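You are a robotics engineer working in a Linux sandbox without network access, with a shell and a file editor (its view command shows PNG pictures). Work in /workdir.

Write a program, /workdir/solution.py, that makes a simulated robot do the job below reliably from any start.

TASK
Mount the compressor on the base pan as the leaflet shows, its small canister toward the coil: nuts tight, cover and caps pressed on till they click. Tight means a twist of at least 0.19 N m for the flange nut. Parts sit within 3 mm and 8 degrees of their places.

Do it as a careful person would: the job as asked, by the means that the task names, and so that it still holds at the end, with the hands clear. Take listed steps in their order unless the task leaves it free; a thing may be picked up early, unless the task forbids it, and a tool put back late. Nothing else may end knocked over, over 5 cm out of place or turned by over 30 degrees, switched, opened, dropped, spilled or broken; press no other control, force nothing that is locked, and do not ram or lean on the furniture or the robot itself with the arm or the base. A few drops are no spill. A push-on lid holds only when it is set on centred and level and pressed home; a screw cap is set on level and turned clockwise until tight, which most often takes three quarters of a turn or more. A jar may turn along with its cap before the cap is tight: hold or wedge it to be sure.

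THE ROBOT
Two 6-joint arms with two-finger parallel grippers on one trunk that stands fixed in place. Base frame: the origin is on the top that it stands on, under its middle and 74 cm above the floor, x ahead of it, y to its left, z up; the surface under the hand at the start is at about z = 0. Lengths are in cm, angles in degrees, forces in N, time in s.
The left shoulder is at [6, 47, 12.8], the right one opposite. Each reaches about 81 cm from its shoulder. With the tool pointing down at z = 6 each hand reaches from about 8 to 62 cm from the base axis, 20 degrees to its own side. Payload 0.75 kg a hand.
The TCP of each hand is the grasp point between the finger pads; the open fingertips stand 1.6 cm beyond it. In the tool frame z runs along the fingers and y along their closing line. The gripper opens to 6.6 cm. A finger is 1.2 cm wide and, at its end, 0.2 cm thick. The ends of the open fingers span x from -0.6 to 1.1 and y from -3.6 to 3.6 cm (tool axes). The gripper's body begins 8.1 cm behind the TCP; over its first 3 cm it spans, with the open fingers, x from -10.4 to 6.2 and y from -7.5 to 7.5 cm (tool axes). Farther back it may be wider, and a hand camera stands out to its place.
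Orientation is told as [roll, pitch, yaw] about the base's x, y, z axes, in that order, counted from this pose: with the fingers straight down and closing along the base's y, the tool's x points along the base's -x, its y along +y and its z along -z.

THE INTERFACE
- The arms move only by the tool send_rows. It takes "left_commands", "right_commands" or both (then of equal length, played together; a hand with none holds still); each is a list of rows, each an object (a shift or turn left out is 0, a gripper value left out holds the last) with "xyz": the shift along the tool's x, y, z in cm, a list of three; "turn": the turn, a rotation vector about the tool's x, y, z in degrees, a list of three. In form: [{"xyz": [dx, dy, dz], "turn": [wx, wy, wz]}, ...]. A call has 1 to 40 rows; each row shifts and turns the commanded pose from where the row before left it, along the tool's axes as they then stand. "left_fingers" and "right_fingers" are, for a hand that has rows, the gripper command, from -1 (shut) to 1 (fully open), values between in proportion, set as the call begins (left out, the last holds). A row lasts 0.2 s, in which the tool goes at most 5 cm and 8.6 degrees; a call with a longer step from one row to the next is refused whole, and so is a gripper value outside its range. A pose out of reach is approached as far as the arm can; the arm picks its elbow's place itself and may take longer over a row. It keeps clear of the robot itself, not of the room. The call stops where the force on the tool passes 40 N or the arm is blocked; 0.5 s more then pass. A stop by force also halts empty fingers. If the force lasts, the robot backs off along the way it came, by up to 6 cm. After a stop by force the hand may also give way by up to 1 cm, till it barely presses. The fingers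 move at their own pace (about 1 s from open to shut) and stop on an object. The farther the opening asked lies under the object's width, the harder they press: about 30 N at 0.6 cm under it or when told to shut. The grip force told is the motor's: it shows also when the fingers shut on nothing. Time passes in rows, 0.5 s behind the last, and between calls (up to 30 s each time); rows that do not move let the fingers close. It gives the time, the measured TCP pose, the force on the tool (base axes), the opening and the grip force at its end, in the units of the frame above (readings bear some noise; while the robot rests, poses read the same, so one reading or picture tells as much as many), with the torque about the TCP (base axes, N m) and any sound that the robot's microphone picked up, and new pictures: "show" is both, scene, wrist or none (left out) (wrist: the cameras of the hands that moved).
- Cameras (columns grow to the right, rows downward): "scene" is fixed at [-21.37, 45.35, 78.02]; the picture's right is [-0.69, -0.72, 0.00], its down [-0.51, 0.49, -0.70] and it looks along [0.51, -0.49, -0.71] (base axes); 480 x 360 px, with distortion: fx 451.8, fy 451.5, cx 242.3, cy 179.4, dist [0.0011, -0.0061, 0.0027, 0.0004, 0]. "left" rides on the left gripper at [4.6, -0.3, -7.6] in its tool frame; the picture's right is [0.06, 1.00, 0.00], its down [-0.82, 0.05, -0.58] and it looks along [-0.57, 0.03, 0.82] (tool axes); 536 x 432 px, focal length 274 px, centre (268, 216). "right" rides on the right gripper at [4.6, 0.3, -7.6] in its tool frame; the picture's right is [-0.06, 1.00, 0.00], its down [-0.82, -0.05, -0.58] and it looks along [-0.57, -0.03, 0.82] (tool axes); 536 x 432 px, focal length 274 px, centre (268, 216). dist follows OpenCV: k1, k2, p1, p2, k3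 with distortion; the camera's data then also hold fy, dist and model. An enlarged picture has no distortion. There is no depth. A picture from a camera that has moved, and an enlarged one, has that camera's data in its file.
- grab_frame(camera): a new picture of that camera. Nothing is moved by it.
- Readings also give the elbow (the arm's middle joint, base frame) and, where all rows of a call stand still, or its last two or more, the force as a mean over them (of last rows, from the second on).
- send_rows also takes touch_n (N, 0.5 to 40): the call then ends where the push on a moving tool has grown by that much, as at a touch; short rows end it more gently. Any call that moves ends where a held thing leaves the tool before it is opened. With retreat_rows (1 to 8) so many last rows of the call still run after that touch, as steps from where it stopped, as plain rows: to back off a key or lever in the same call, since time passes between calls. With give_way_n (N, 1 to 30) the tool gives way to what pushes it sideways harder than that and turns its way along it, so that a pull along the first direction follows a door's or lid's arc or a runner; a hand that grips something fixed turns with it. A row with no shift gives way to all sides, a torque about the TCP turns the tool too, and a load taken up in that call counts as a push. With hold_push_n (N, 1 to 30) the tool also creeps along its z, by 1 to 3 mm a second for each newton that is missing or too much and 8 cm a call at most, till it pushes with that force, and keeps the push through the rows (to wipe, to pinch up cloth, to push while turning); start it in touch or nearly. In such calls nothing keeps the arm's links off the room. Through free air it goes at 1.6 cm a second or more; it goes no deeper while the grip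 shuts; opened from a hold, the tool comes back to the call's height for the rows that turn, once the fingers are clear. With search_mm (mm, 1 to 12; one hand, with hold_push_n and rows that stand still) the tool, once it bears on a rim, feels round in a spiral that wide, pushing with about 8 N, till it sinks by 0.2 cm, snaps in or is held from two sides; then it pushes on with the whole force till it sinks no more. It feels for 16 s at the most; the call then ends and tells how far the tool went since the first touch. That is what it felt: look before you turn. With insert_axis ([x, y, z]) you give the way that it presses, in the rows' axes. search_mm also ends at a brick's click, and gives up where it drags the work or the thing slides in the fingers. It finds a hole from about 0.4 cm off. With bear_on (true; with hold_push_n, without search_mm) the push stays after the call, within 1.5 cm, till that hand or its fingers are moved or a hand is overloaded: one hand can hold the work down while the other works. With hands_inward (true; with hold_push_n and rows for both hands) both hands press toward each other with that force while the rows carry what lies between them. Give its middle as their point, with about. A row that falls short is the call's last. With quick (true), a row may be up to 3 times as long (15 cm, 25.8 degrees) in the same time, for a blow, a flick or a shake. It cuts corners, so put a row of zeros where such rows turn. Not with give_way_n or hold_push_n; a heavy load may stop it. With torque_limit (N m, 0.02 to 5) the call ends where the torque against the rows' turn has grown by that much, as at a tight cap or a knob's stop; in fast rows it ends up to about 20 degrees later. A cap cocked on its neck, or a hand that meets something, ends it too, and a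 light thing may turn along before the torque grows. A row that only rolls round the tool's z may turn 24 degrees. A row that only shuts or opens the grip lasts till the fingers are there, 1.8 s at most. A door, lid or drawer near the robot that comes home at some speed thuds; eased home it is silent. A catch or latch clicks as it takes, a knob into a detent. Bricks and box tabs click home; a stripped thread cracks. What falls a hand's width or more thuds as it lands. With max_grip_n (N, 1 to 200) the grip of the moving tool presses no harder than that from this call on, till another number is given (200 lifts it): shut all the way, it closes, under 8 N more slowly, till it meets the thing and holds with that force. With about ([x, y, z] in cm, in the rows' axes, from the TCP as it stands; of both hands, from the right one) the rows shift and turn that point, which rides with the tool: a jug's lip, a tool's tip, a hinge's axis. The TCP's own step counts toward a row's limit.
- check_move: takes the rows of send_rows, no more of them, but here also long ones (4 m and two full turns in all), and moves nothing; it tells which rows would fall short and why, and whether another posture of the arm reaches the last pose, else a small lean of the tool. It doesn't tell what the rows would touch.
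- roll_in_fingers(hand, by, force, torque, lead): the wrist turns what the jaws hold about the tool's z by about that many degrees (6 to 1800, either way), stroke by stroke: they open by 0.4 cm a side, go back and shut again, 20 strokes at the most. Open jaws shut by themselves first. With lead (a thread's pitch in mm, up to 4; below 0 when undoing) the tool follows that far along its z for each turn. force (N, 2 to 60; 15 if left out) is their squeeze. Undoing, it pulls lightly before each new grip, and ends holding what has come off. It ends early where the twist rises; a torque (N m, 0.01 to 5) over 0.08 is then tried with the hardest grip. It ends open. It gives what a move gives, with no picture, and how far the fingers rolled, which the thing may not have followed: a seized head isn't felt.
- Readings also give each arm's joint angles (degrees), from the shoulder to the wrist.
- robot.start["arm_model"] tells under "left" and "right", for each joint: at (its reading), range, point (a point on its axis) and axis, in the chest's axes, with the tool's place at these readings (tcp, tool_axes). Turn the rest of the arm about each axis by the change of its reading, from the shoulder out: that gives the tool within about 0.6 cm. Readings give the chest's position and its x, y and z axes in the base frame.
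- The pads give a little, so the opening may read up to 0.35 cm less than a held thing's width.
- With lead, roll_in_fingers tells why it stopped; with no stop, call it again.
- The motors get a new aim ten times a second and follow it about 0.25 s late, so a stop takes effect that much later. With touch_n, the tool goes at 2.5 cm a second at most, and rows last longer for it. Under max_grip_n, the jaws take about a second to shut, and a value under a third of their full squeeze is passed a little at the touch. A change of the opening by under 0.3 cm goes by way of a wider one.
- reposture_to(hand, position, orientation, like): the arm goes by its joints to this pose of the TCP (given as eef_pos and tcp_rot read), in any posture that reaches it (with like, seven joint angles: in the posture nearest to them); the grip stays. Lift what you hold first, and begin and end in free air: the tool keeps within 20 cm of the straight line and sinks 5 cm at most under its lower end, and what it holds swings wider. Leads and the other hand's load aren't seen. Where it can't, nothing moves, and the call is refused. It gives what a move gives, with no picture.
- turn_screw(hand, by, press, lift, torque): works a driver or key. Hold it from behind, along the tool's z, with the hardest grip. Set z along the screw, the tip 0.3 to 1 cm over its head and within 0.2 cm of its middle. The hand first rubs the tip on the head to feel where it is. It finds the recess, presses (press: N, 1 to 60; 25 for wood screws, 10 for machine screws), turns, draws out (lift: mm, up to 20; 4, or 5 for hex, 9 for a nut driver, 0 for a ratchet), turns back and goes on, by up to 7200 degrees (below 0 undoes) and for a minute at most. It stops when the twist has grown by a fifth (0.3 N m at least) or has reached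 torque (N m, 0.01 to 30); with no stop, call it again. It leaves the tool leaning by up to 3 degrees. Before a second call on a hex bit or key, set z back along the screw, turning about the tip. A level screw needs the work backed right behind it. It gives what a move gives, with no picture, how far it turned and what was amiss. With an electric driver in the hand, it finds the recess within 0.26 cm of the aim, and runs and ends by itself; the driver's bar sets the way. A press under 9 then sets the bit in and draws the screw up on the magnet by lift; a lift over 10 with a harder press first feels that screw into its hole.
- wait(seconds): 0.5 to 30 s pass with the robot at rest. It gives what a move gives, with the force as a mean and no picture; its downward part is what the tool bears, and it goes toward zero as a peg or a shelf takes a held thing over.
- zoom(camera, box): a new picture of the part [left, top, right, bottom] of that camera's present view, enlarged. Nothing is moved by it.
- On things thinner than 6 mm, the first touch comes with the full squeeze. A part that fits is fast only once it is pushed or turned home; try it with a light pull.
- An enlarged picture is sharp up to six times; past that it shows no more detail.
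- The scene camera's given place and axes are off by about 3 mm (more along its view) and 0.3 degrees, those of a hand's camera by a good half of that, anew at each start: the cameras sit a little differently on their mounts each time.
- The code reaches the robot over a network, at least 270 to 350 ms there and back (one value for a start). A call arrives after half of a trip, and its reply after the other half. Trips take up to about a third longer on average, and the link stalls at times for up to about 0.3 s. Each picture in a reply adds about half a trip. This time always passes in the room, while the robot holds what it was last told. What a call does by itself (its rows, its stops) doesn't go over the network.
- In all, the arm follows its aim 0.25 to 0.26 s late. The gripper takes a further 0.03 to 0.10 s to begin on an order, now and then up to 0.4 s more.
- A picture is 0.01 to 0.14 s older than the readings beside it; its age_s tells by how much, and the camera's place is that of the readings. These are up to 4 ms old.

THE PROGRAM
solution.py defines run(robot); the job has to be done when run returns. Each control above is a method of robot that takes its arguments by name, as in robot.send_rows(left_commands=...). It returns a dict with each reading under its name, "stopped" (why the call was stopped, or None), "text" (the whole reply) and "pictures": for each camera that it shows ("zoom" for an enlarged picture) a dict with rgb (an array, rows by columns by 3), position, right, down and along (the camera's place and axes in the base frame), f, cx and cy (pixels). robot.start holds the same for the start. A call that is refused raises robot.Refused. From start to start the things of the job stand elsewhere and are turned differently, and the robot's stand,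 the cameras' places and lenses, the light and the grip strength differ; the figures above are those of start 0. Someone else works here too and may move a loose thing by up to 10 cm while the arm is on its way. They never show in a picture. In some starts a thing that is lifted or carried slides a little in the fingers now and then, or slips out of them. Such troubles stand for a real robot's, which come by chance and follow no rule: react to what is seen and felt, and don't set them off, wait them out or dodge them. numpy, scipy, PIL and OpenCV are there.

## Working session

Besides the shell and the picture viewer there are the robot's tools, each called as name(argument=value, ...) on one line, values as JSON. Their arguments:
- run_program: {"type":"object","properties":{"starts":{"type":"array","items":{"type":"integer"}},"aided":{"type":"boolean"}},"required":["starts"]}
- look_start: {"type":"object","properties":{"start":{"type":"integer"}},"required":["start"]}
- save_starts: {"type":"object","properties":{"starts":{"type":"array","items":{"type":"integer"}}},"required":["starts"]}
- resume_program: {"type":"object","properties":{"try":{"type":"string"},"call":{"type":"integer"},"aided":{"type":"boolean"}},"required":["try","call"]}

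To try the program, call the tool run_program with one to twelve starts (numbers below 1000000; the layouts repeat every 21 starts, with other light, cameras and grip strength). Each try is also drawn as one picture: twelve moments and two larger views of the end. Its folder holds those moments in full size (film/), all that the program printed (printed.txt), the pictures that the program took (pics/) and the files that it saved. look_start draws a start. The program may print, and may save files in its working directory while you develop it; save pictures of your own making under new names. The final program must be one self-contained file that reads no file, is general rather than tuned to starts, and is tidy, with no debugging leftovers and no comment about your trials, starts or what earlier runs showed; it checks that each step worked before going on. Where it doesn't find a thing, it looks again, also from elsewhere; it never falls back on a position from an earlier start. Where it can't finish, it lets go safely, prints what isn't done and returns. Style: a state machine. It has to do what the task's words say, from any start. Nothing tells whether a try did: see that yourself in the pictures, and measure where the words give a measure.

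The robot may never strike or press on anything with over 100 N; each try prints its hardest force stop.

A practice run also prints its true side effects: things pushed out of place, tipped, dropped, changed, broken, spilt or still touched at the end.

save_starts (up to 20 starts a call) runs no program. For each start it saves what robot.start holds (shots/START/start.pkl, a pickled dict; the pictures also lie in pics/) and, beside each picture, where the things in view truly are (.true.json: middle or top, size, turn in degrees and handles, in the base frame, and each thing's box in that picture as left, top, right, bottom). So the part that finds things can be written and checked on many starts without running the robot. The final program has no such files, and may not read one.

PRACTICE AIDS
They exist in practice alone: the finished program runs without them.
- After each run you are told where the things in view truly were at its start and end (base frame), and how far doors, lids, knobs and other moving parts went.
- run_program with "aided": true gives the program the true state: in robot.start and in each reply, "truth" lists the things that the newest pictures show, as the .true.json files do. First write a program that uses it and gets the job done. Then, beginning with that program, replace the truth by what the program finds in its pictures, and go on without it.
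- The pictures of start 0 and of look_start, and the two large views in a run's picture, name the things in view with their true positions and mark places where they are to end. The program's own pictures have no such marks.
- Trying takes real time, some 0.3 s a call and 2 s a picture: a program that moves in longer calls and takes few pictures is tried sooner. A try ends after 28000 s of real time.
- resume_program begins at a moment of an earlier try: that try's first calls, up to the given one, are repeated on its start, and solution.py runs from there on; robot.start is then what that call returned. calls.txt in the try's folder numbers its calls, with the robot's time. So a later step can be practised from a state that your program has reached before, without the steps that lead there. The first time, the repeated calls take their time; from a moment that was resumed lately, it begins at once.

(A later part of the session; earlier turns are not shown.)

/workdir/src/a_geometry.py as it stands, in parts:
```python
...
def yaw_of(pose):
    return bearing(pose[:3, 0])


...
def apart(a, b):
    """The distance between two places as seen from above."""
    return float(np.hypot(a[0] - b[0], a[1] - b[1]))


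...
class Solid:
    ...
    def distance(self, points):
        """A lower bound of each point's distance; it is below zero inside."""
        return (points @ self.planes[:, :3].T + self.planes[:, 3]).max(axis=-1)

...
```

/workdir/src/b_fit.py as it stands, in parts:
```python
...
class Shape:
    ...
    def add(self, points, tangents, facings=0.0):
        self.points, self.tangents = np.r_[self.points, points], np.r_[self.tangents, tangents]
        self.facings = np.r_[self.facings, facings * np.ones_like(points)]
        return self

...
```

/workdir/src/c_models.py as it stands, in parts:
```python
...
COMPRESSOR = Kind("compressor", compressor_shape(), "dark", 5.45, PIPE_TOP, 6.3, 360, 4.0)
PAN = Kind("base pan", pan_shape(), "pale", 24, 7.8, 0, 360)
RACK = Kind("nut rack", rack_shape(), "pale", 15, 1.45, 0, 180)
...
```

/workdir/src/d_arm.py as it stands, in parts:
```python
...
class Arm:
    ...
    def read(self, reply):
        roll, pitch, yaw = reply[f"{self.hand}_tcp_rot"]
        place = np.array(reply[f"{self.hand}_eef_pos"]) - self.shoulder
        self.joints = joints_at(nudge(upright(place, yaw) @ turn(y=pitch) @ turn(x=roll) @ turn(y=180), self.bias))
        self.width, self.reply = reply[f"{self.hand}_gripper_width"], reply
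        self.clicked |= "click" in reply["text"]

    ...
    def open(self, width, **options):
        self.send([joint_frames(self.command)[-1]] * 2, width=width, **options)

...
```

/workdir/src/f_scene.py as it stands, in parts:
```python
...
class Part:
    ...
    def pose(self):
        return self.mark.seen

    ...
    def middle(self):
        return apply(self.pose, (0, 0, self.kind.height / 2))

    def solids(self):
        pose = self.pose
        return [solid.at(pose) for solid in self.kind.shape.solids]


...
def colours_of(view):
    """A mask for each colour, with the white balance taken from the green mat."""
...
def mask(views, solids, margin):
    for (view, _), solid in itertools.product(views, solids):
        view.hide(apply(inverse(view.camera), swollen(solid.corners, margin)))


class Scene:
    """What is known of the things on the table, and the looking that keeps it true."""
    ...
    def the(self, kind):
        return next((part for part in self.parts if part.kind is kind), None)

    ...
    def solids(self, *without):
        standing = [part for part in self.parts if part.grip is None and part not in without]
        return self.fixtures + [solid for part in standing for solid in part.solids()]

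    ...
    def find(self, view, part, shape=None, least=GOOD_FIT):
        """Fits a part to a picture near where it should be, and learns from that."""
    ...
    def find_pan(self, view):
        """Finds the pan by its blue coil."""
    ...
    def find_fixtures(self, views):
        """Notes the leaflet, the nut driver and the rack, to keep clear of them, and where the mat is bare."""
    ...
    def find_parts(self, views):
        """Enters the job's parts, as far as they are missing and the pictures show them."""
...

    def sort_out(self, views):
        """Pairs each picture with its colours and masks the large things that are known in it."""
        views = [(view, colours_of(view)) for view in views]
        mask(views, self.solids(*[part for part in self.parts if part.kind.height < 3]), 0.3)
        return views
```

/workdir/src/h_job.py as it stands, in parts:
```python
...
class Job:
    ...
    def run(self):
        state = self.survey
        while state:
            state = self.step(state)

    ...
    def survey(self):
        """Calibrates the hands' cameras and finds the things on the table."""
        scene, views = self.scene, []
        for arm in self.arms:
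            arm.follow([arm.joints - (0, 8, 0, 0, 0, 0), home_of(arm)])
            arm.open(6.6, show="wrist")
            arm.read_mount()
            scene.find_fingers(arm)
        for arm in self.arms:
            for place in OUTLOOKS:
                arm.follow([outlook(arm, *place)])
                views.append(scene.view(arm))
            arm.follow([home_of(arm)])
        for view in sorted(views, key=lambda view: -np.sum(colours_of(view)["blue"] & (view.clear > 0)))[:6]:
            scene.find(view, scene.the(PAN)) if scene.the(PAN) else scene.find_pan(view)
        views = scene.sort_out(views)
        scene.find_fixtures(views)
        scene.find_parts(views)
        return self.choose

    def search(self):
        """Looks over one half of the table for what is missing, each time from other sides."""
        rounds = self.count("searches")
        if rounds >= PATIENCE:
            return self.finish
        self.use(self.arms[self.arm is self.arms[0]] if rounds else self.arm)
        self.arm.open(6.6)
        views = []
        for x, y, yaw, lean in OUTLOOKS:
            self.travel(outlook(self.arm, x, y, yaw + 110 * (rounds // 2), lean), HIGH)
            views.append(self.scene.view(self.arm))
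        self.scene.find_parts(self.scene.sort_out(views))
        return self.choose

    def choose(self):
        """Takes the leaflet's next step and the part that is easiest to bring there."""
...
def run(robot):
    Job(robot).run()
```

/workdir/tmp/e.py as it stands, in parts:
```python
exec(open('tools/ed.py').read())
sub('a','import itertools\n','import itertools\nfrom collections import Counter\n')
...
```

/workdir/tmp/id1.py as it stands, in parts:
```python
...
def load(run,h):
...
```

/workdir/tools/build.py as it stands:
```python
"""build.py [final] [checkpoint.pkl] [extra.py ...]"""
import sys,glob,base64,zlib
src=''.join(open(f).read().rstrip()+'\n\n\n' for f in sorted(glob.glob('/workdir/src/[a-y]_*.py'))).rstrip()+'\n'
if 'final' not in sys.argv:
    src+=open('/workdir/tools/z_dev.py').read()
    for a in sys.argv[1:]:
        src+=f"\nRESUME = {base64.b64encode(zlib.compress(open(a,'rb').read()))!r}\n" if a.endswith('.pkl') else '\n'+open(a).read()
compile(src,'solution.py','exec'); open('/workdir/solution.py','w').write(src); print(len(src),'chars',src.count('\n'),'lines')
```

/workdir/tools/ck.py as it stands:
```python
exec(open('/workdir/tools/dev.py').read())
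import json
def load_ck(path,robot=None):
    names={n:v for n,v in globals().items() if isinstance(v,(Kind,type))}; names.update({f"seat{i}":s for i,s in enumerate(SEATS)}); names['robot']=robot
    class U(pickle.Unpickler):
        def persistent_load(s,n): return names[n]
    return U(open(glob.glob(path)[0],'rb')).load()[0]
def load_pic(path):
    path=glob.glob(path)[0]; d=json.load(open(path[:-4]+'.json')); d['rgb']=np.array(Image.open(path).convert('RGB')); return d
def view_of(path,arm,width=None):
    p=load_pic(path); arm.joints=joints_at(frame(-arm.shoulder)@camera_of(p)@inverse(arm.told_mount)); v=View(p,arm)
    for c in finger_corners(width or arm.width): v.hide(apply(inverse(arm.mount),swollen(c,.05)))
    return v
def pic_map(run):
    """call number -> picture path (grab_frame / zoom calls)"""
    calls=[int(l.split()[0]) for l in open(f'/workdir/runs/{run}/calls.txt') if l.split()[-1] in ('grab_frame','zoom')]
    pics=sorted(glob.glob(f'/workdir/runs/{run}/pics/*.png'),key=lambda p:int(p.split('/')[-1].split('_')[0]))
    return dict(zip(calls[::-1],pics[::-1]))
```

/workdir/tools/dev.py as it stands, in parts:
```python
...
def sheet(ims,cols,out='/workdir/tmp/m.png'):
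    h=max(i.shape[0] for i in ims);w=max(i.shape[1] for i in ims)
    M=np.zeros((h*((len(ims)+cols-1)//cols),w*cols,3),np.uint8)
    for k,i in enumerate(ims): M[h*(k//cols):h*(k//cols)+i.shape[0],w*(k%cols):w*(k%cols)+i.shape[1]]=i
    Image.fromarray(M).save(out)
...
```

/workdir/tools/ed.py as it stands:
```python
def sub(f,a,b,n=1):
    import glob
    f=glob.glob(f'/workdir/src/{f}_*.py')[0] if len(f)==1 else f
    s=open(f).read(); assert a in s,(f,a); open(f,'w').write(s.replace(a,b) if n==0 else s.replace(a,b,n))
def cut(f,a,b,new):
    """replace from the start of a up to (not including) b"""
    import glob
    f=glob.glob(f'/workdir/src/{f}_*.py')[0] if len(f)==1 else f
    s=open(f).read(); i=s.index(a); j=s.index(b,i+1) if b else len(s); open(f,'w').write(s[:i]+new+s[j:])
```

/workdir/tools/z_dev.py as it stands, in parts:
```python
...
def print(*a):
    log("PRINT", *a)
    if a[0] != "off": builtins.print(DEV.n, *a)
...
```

View /workdir/tmp/m.png

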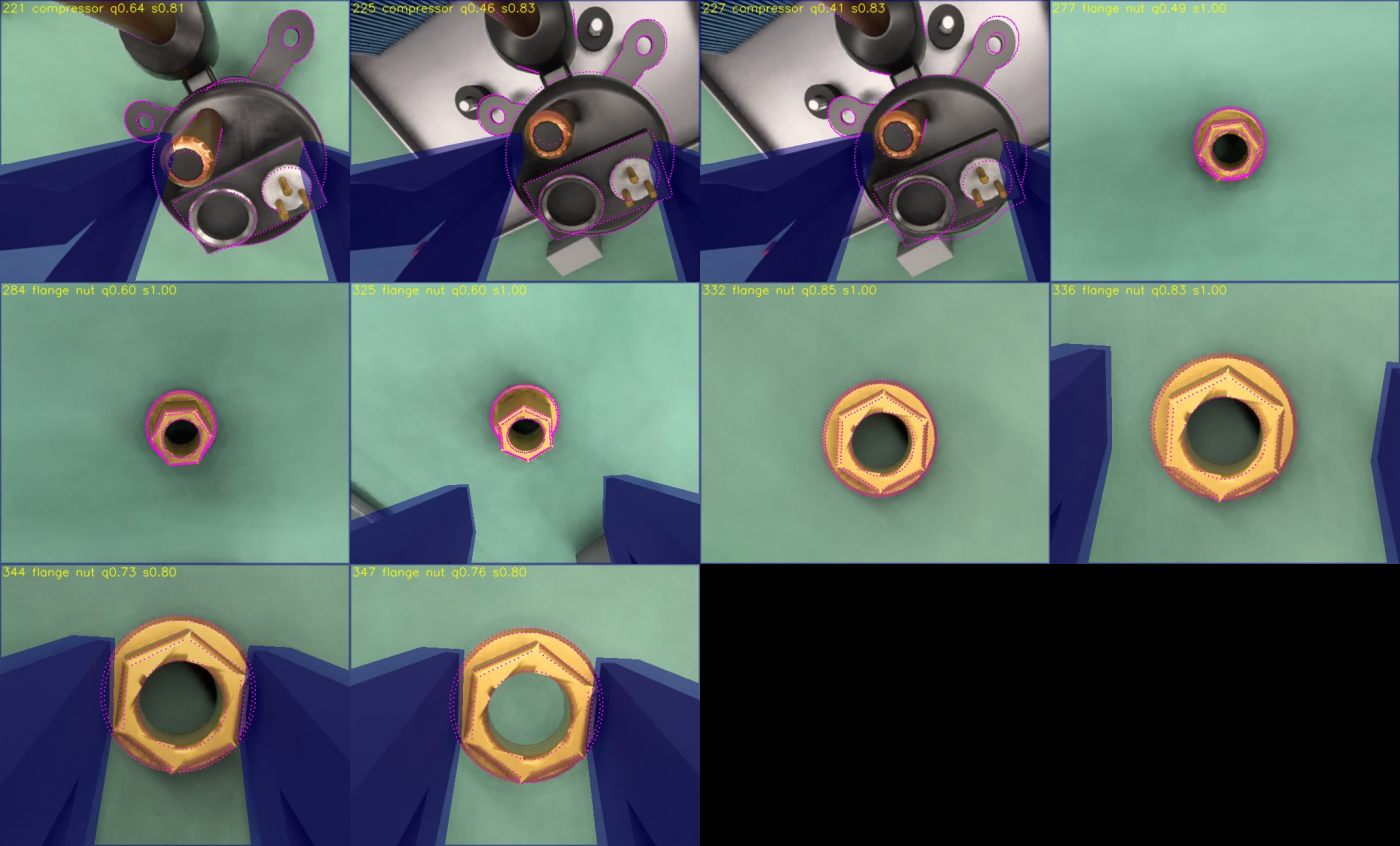

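```bash
cd /workdir && f() { echo "== $1"; W=150 tools/lg 040_start$1 $2 $3 | sed -E 's/ lead .*//' | grep -v "STATE re\|STATE cho\|PRINT"; }; f 1 862 866; f 3 38 41; f 3 317 319; f 7 90 95; f 7 222 225;  f 7 247 249; f 12 38 41; f 12 182 197; f 14 38 41; f 2 148 177; f 5 468 476
cat > tmp/v.py <<'E'
import cv2,numpy as np
L=[(1,866),(3,41),(3,319),(7,95),(7,225),(7,249),(12,41),(12,186),(12,190),(12,197),(14,41),(2,152)]
import glob
ims=[]
for s,n in L:
    f=[f for f in sorted(glob.glob(f'/workdir/runs/040_start{s}/fit_*')) if int(f[-8:-4])<=n][-1]
    ims.append(cv2.resize(cv2.imread(f),(350,282),interpolation=cv2.INTER_AREA))
cv2.imwrite('/workdir/tmp/m.png',np.vstack([np.hstack(ims[i:i+4]) for i in (0,4,8)]))
E
python3 tmp/v.py
```

```text
== 1
[866] fit terminal cover q0.27 s1.00 at[23.42 -20.69 0.9 ] yaw179.3 tilt0.0 truth[45.6, 28.0, 1.2] yaw99.0 tilt0 err[-22.18 -48.69 0.9 ]
[866] fit terminal cover q0.37 s1.00 at[23.42 -20.84 1.21] yaw179.4 tilt3.1 truth[45.6, 28.0, 1.2] yaw99.0 tilt0 err[-22.23 -48.81 1.21]
== 3
[41] fit grommet q0.01 s1.00 at[16.55 -32.03 0. ] yaw-0.0 tilt0.0 truth[19.7, -23.4, 0.8] yaw-161.0 tilt0 err[-3.15 -8.63 0. ]
[41] fit grommet q0.01 s1.00 at[16.55 -32.04 0.01] yaw-0.0 tilt0.1 truth[19.7, -23.4, 0.8] yaw-161.0 tilt0 err[-3.15 -8.63 0.01]
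== 3
[317] STATE check flange nut right w2.83
[319] fit flange nut q0.48 s1.00 at[12.86 2.74 -0.27] yaw-10.1 tilt0.8 truth[12.7, 2.8, 0.5] yaw-40.0 tilt0 err[0.15 -0.06 -0.27]
[319] fit flange nut q0.50 s1.00 at[12.85 2.73 -0.25] yaw-10.0 tilt1.1 truth[12.7, 2.8, 0.5] yaw-40.0 tilt0 err[0.15 -0.07 -0.25]
== 7
[95] fit grommet q0.45 s1.00 at[37.3 30.61 0.16] yaw-0.0 tilt0.0 truth[27.0, 0.0, 1.5] yaw20.0 tilt0 err[10.3 30.61 -0.54]
[95] fit grommet q0.45 s1.00 at[37.34 30.6 0.16] yaw-0.0 tilt1.3 truth[27.0, 0.0, 1.5] yaw20.0 tilt0 err[10.32 30.6 -0.54]
== 7
[225] fit compressor q0.16 s0.98 at[36.61 61.56 0.03] yaw89.1 tilt0.0 truth[34.0, 35.9, 6.4] yaw154.0 tilt0 err[2.6 25.66 0.03]
[225] fit compressor q0.17 s0.96 at[36.25 61.64 0.33] yaw90.8 tilt3.1 truth[34.0, 35.9, 6.4] yaw154.0 tilt0 err[2.56 25.89 0.32]
== 7
[249] fit compressor q0.14 s0.93 at[32.21 62.66 -0.01] yaw177.9 tilt0.1 truth[34.0, 35.9, 6.4] yaw154.0 tilt0 err[-1.79 26.77 -0.01]
[249] fit compressor q0.14 s0.91 at[33.32 62.54 0.7 ] yaw-162.7 tilt6.4 truth[34.0, 35.9, 6.4] yaw154.0 tilt0 err[-1.31 26.98 0.66]
== 12
[41] fit grommet q0.14 s1.00 at[48.79 13.48 -0. ] yaw-0.1 tilt0.0 truth[46.6, 4.1, 0.8] yaw-33.0 tilt0 err[2.19 9.38 -0. ]
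[41] fit grommet q0.17 s1.00 at[48.74 13.52 0.18] yaw-0.0 tilt1.2 truth[46.6, 4.1, 0.8] yaw-33.0 tilt0 err[2.16 9.44 0.17]
== 12
[186] fit grommet q0.92 s1.00 at[53.24 -32.92 -0.11] yaw0.0 tilt0.1 truth[53.4, -33.3, 0.8] yaw140.0 tilt0 err[-0.16 0.38 -0.11]
[186] STATE grasp grommet right w6.55 cost0.9 stroke0.0 lean-0 to seat2
[190] fit grommet q0.02 s1.00 at[53.22 -32.88 -0. ] yaw0.0 tilt0.1 truth[50.8, -26.6, 0.8] yaw143.0 tilt0 err[2.42 -6.28 -0. ]
[190] fit grommet q0.03 s0.74 at[54.44 -32.69 0.45] yaw-0.0 tilt0.9 truth[50.8, -26.6, 0.8] yaw143.0 tilt0 err[3.65 -6.08 0.45]
[193] STATE approach grommet right w4.94 cost0.9 stroke0.0 lean-0 to seat2
[197] fit grommet q0.02 s1.00 at[53.23 -32.88 -0. ] yaw-0.0 tilt0.1 truth[50.8, -26.6, 0.8] yaw143.0 tilt0 err[2.43 -6.28 -0. ]
[197] fit grommet q0.01 s0.82 at[52.3 -32.53 -0.23] yaw0.0 tilt1.0 truth[50.8, -26.6, 0.8] yaw143.0 tilt0 err[1.48 -5.93 -0.23]
== 14
[41] fit grommet q0.01 s1.00 at[20.07 -27.01 0. ] yaw-0.0 tilt0.0 truth[25.1, -31.6, 0.8] yaw-35.0 tilt0 err[-5.03 4.59 0. ]
[41] fit grommet q0.01 s1.00 at[20.07 -27.01 0.01] yaw-0.0 tilt0.1 truth[25.1, -31.6, 0.8] yaw-35.0 tilt0 err[-5.03 4.59 0.01]
== 2
[151] fit grommet q0.99 s1.00 at[26.55 -42.67 -0.02] yaw-0.0 tilt0.0 truth[27.6, -42.6, 0.8] yaw-72.0 tilt0 err[-1.05 -0.07 -0.02]
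[159] lower 7 miss [0.01 0. -0.26]
[162] STATE approach grommet right w4.97 cost2.2 stroke0.0 lean29 to seat2
[166] fit grommet q0.99 s1.00 at[26.54 -42.67 0.04] yaw-0.0 tilt0.0 truth[27.6, -42.6, 0.8] yaw-72.0 tilt0 err[-1.06 -0.07 0.04]
[166] STATE grasp grommet right w6.6 cost2.1 stroke0.0 lean29 to seat2
[170] fit grommet q0.99 s1.00 at[26.53 -42.63 -0.01] yaw0.0 tilt0.0 truth[27.6, -42.6, 0.8] yaw-72.0 tilt0 err[-1.07 -0.03 -0.01]
[177] lower 6 miss [0.01 0.01 -0.44]
== 5
[469] fit overload protector q0.62 s1.00 at[42.45 22.46 0.01] yaw0.0 tilt0.1 truth[42.2, 22.4, 0.7] yaw-171.0 tilt0 err[0.25 0.06 0.01]
[476] lower 6 miss [-0.27 0.2 -0. ]
```

View /workdir/tmp/m.png

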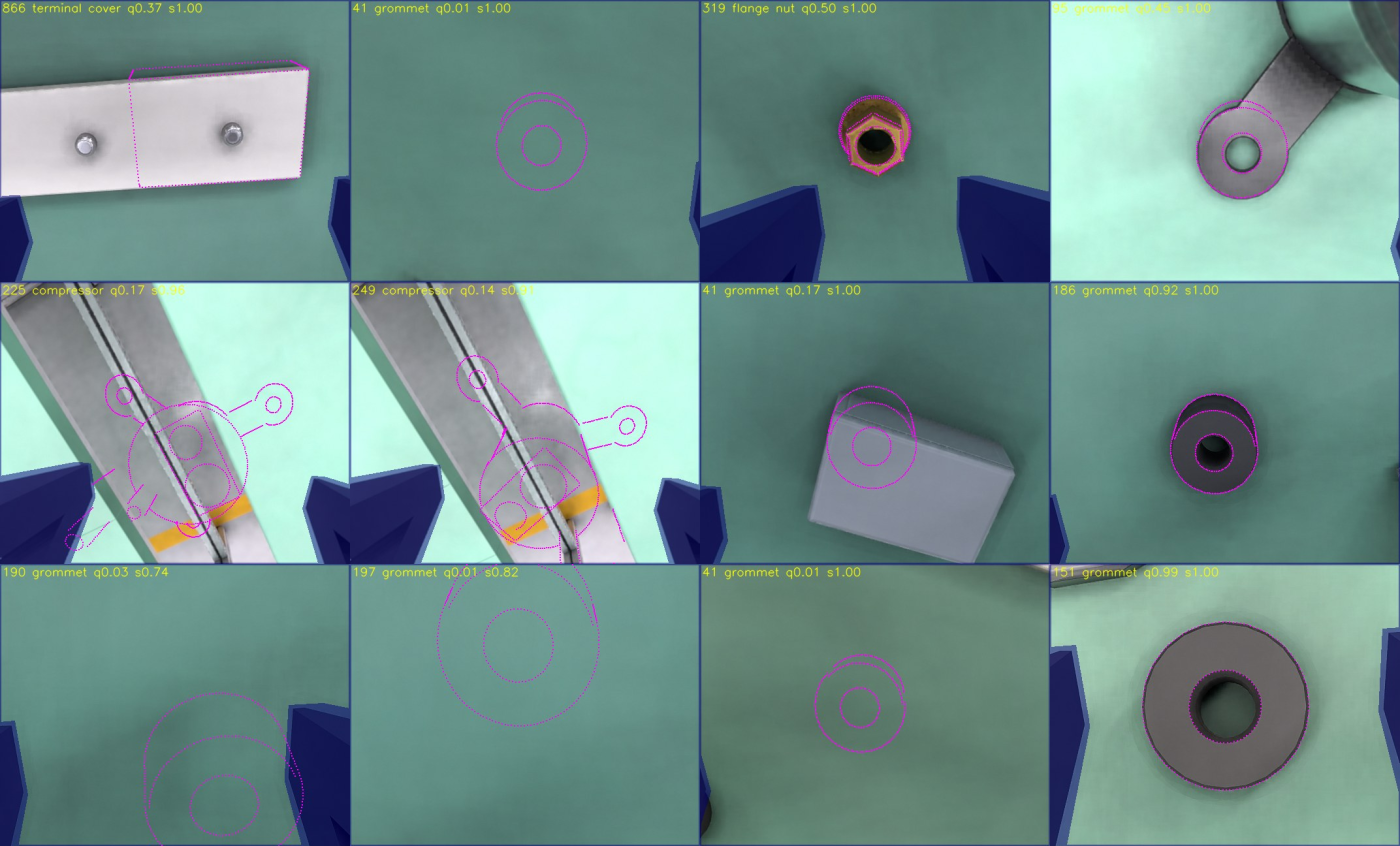

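```bash
cd /workdir && ls tools exp; ls runs | tr '\n' ' ' | cut -c1-1800; echo; ls runs/040_start7 | grep -v "ck_\|fit_"; cat tools/surv*.py 2>/dev/null | head -50
```

```text
exp:
e1.py
e10.py
e11.py
e12.py
e2.py
e3.py
e4.py
e5.py
e6.py
e7.py
e8.py
e9.py
lib0.py
quicknut.py
x1.py
x2.py
x3.py
x4.py
x5.py
x6.py
x7.py
x8.py

tools:
build.py
cal0.py
cases.py
ck.py
dev.py
dims.py
ed.py
fits.py
heldtest.py
lg
mont.py
mv
tri.py
z_dev.py
002_start0 003_start0 004_start0 004_start8 005_start5 006_start8 007_start8 008_start0 008_start1 008_start13 009_start0 009_start1 010_start0 011_start0 012_start0 012_start1 013_start14 013_start17 013_start3 013_start5 013_start6 013_start9 014_start8 015_start0 015_start4 015_start8 016_start0 016_start4 016_start8 017_start4 017_start8 018_start8 019_start0 020_start0 021_start8 022_start8 023_start8 024_start8 025_start8 026_start8 027_start8 028_start8 029_start8 030_start8 031_start8 032_start8 033_start8 034_start8 035_start8 036_start0 036_start1 036_start4 036_start8 037_start8 038_start8 039_start8 040_start0 040_start1 040_start10 040_start12 040_start14 040_start2 040_start3 040_start4 040_start5 040_start6 040_start7 040_start9 

calls.txt
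film
film.png
log.txt
moves.txt
pics
printed.txt
solution.py
```

```bash
cd /workdir && ls shots | tr '\n' ' '; ls shots/7 shots/7/pics; cat tmp/lay.py; python3 - <<'E'
import json
for t in json.load(open('/workdir/shots/7/pics/000_scene.true.json'))[:40] if isinstance(json.load(open('/workdir/shots/7/pics/000_scene.true.json')),list) else json.load(open('/workdir/shots/7/pics/000_scene.true.json'))['things']: print(str(t)[:150])
E
```

```text
0 1 10 11 12 13 14 15 16 17 18 19 2 3 4 5 6 7 8 9 shots/7:
pics
start.pkl

shots/7/pics:
000_left.json
000_left.png
000_left.true.json
000_right.json
000_right.png
000_right.true.json
000_scene.json
000_scene.png
000_scene.true.json
import json,glob
for s in range(20):
    T={}
    for f in glob.glob(f'shots/{s}/pics/*.true.json'):
        for t in json.load(open(f))['things']: T[(t['name'],tuple(t['centre']))]=t
    print(s,' '.join(f"{n.split()[-1][:4] if 'cap' not in n else n[:3]}({c[0]:.0f},{c[1]:.0f}"+(f",{t['yaw']:.0f}" if n in('compressor','leaflet') else '')+")" for (n,c),t in sorted(T.items())))
{'name': 'compressor', 'centre': [34.0, 35.9, 6.4], 'size': [12.6, 13.1, 12.8], 'yaw': 154.0, 'tilt': 0, 'foot_top_z': [0.0, 12.8], 'box': [131, 295, 
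{'name': 'rubber grommet', 'centre': [8.2, -9.3, 0.8], 'size': [2.4, 2.3, 1.6], 'yaw': -128.0, 'tilt': 0, 'foot_top_z': [0.0, 1.6], 'box': [338, 219, 
{'name': 'rubber grommet', 'centre': [40.0, -33.6, 0.8], 'size': [2.4, 2.3, 1.6], 'yaw': -145.0, 'tilt': 0, 'foot_top_z': [0.0, 1.6], 'box': [299, 108
{'name': 'rubber grommet', 'centre': [8.3, -34.9, 0.8], 'size': [2.4, 2.3, 1.6], 'yaw': 126.0, 'tilt': 0, 'foot_top_z': [0.0, 1.6], 'box': [399, 161, 
{'name': 'overload protector', 'centre': [39.6, 19.1, 0.7], 'size': [1.5, 1.5, 1.4], 'yaw': 58.0, 'tilt': 0, 'foot_top_z': [0.0, 1.4], 'box': [155, 21
{'name': 'flange nut', 'centre': [8.3, -21.7, 0.5], 'size': [1.8, 1.7, 1.0], 'yaw': -46.0, 'tilt': 0, 'foot_top_z': [0.0, 1.0], 'box': [370, 192, 378,
{'name': 'flange nut', 'centre': [37.9, -21.5, 0.5], 'size': [1.8, 1.7, 1.0], 'yaw': -72.0, 'tilt': 0, 'foot_top_z': [0.0, 1.0], 'box': [278, 134, 284
{'name': 'flange nut', 'centre': [36.1, -42.5, 0.5], 'size': [1.8, 1.7, 1.0], 'yaw': 8.0, 'tilt': 0, 'foot_top_z': [0.0, 1.0], 'box': [330, 102, 336, 
{'name': 'terminal cover', 'centre': [13.5, 18.9, 1.2], 'size': [4.9, 3.0, 2.4], 'yaw': -127.0, 'tilt': 0, 'foot_top_z': [0.0, 2.4], 'box': [227, 279,
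{'name': 'red pipe cap', 'centre': [33.3, 11.0, 0.8], 'size': [1.4, 1.4, 1.5], 'yaw': 142.0, 'tilt': 0, 'foot_top_z': [0.0, 1.5], 'box': [199, 210, 20
{'name': 'blue pipe cap', 'centre': [30.0, 15.9, 0.8], 'size': [1.6, 1.6, 1.5], 'yaw': -69.0, 'tilt': 0, 'foot_top_z': [0.0, 1.5], 'box': [193, 230, 2
{'name': 'base pan', 'centre': [26.0, -5.0, 3.9], 'size': [24.0, 20.0, 7.8], 'yaw': -90.0, 'tilt': 0, 'foot_top_z': [0.0, 7.8], 'box': [207, 134, 337,
{'name': 'leaflet', 'centre': [57.5, -3.5, 13.3], 'size': [42.0, 19.3, 26.5], 'yaw': -86.0, 'tilt': 0, 'foot_top_z': [0.0, 26.5], 'box': [81, 10, 258,
{'name': 'nut driver', 'centre': [28.0, -44.0, 9.3], 'size': [3.0, 3.0, 17.2], 'yaw': -90.0, 'tilt': 0, 'foot_top_z': [0.7, 17.9], 'box': [359, 60, 37
```

```bash
cd /workdir && cat tools/ed.py && python3 - <<'E'
exec(open('tools/ed.py').read())
cut('h','        for view in sorted(views, key=lambda view: -np.sum(colours_of','        return self.choose\n\n    def search','        scene.take_stock(views)\n')
sub('f','''    def sort_out(self, views):
        """Pairs each picture with its colours and masks the large things that are known in it."""
        views = [(view, colours_of(view)) for view in views]
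        mask(views, self.solids(*[part for part in self.parts if part.kind.height < 3]), 0.3)
        return views
''','''    def take_stock(self, views):
        """Enters all that is missing, as far as some pictures show it."""
        views = [(view, colours_of(view)) for view in views]
        if not self.the(PAN):
            for view, _ in sorted(views, key=lambda pair: -np.sum(pair[1]["blue"] & (pair[0].clear > 0)))[:6]:
                self.find(view, self.the(PAN)) if self.the(PAN) else self.find_pan(view)
        mask(views, self.solids(*[part for part in self.parts if part.kind.height < 3]), 0.3)
        if not len(self.bare):
            self.find_fixtures(views)
        self.find_parts(views)
''')
sub('h','self.scene.find_parts(self.scene.sort_out(views))','self.scene.take_stock(views)')
E
grep -n "take_stock" -B3 -A3 src/h_job.py | head -30
cat > tools/survtest.py <<'E'
exec(open('/workdir/tools/ck.py').read())
def truth_of(s):
    T={}
    for f in glob.glob(f'/workdir/shots/{s}/pics/*.true.json'):
        for t in json.load(open(f))['things']: T[(t['name'],tuple(t['centre']))]=t
    return list(T.values())
def survey_views(run):
    job=load_ck(sorted(glob.glob(f'/workdir/runs/{run}/ck_*choose.pkl'))[0]); pm=pic_map(run); n0=int(sorted(glob.glob(f'/workdir/runs/{run}/ck_*choose.pkl'))[0].split('ck_')[1][:4])
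    for a in job.arms: a.errors=a.errors*0
    scene=Scene(job.arms)
    return scene,[view_of(pm[n],job.arms['right' in pm[n]],6.6) for n in sorted(pm) if n<=n0]
def score(run):
    scene,views=survey_views(run); scene.take_stock(views); T=truth_of(int(run.split('start')[1])%21); out=[]
    pan=[t for t in T if t['name']=='base pan'][0]
    if not scene.the(PAN): return run,'NO PAN'
    off=(scene.the(PAN).pose[:3,3]-pan['centre'])*(1,1,0); used=set()
    for t in T:
        if t['name'] in('leaflet','nut driver'):
            d=min(s.distance(np.array(t['centre'])*(1,1,.5)+off) for s in scene.fixtures)
            if d>0: out.append(f"MISS {t['name']} {d:.1f}")
            continue
        c=[p for p in scene.parts if p.kind.name.split()[-1] in t['name'] and ('cap' not in t['name'] or p.kind.name[:3]==t['name'][:3])]
        p=min(c,key=lambda p:apart(p.middle-off,t['centre']),default=None)
        if p is None or apart(p.middle-off,t['centre'])>2.5: out.append(f"MISS {t['name']} {t['centre'][:2]}")
        else:
            used.add(p)
            if apart(p.middle-off,t['centre'])>1.6: out.append(f"far {t['name']} {apart(p.middle-off,t['centre']):.1f}")
            if p.kind in(COMPRESSOR,RACK) and not p.mark.latest: out.append('unfit '+p.kind.name)
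    out+=[f"FALSE {p.kind.name} {p.middle[:2].round()}" for p in scene.parts if p not in used and (p.kind is not RACK)]
    r=scene.the(RACK); out.append(f"rack {r.middle[:2].round()} {yaw_of(r.pose):.0f} {bool(r.mark.latest)}" if r else 'NO RACK')
    return run,out
if __name__=='__main__' and len(sys.argv)>1:
    import multiprocessing as mp
    runs=[p.split('/')[-1] for a in sys.argv[1:] for p in sorted(glob.glob('/workdir/runs/'+a))]
    cv2.setNumThreads(1)
    for r in mp.Pool(2).imap(score,runs): print(*r)
E
export OMP_NUM_THREADS=1; time python3 tools/survtest.py '040_*'
```

```text
def sub(f,a,b,n=1):
    import glob
    f=glob.glob(f'/workdir/src/{f}_*.py')[0] if len(f)==1 else f
    s=open(f).read(); assert a in s,(f,a); open(f,'w').write(s.replace(a,b) if n==0 else s.replace(a,b,n))
def cut(f,a,b,new):
    """replace from the start of a up to (not including) b"""
    import glob
    f=glob.glob(f'/workdir/src/{f}_*.py')[0] if len(f)==1 else f
    s=open(f).read(); i=s.index(a); j=s.index(b,i+1) if b else len(s); open(f,'w').write(s[:i]+new+s[j:])
111-                arm.follow([outlook(arm, *place)])
112-                views.append(scene.view(arm))
113-            arm.follow([home_of(arm)])
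114:        scene.take_stock(views)
115-        return self.choose
116-
117-    def search(self):
--
125-        for x, y, yaw, lean in OUTLOOKS:
126-            self.travel(outlook(self.arm, x, y, yaw + 110 * (rounds // 2), lean), HIGH)
127-            views.append(self.scene.view(self.arm))
128:        self.scene.take_stock(views)
129-        return self.choose
130-
131-    def choose(self):
040_start0 ['FALSE flange nut [ 45. -10.]', 'rack [ 24. -25.] 0 True']
040_start1 ['MISS terminal cover [45.6, 28.0]', 'FALSE terminal cover [ 24. -22.]', 'rack [ 24. -25.] 0 True']
040_start10 ['rack [ 24. -31.] -180 True']
040_start12 ['far compressor 1.7', 'MISS rubber grommet [53.4, -33.3]', 'MISS terminal cover [50.0, 13.2]', 'FALSE terminal cover [ 23. -25.]', 'FALSE grommet [49. 13.]', 'FALSE blue cap [43. 43.]', 'rack [ 24. -30.] 0 True']
040_start14 ['rack [ 14. -30.] -0 True']
040_start2 ['MISS terminal cover [47.4, 36.0]', 'FALSE terminal cover [ 23. -25.]', 'rack [ 23. -30.] -0 True']multiprocessing.pool.RemoteTraceback: 
"""
Traceback (most recent call last):
  File "/workdir/tools/survtest.py", line 14, in score
    pan=[t for t in T if t['name']=='base pan'][0]
        ~~~~~~~~~~~~~~~~~~~~~~~~~~~~~~~~~~~~~~~^^^
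IndexError: list index out of range
"""

The above exception was the direct cause of the following exception:

Traceback (most recent call last):
  File "/workdir/tools/survtest.py", line 36, in <module>
    for r in mp.Pool(2).imap(score,runs): print(*r)
             ~~~~~~~~~~~~~~~^^^^^^^^^^^^
IndexError: list index out of range

real	0m30.705s
user	0m59.977s
sys	0m0.548s
```

```bash
cd /workdir && cat > exp/surveyonly.py <<'E'
def STOP(job, name):
    if name == "choose":
        T = {}
        for t in ALLT + job.robot.start["truth"]: T[t["name"], tuple(t["centre"])] = t
        pickle.dump(list(T.values()), open("truth.pkl", "wb")); return True
ALLT = []
_view = Scene.view
def view(self, *a, **k):
    r = _view(self, *a, **k); ALLT.extend(DEV.truth); return r
Scene.view = view
E
python3 tools/build.py exp/surveyonly.py
cat > tmp/v.py <<'E'
import sys; A=sys.argv[1:]; sys.argv=sys.argv[:1]
exec(open('/workdir/tools/survtest.py').read())
ims=[]
for run in A:
    scene,views=survey_views(run)
    ims+=[cv2.resize(v.rgb.astype(np.uint8),(322,260),interpolation=cv2.INTER_AREA) for v in views]
sheet(ims,5)
E
python3 tmp/v.py 040_start7 040_start12
```

```text
86073 chars 1797 lines
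```

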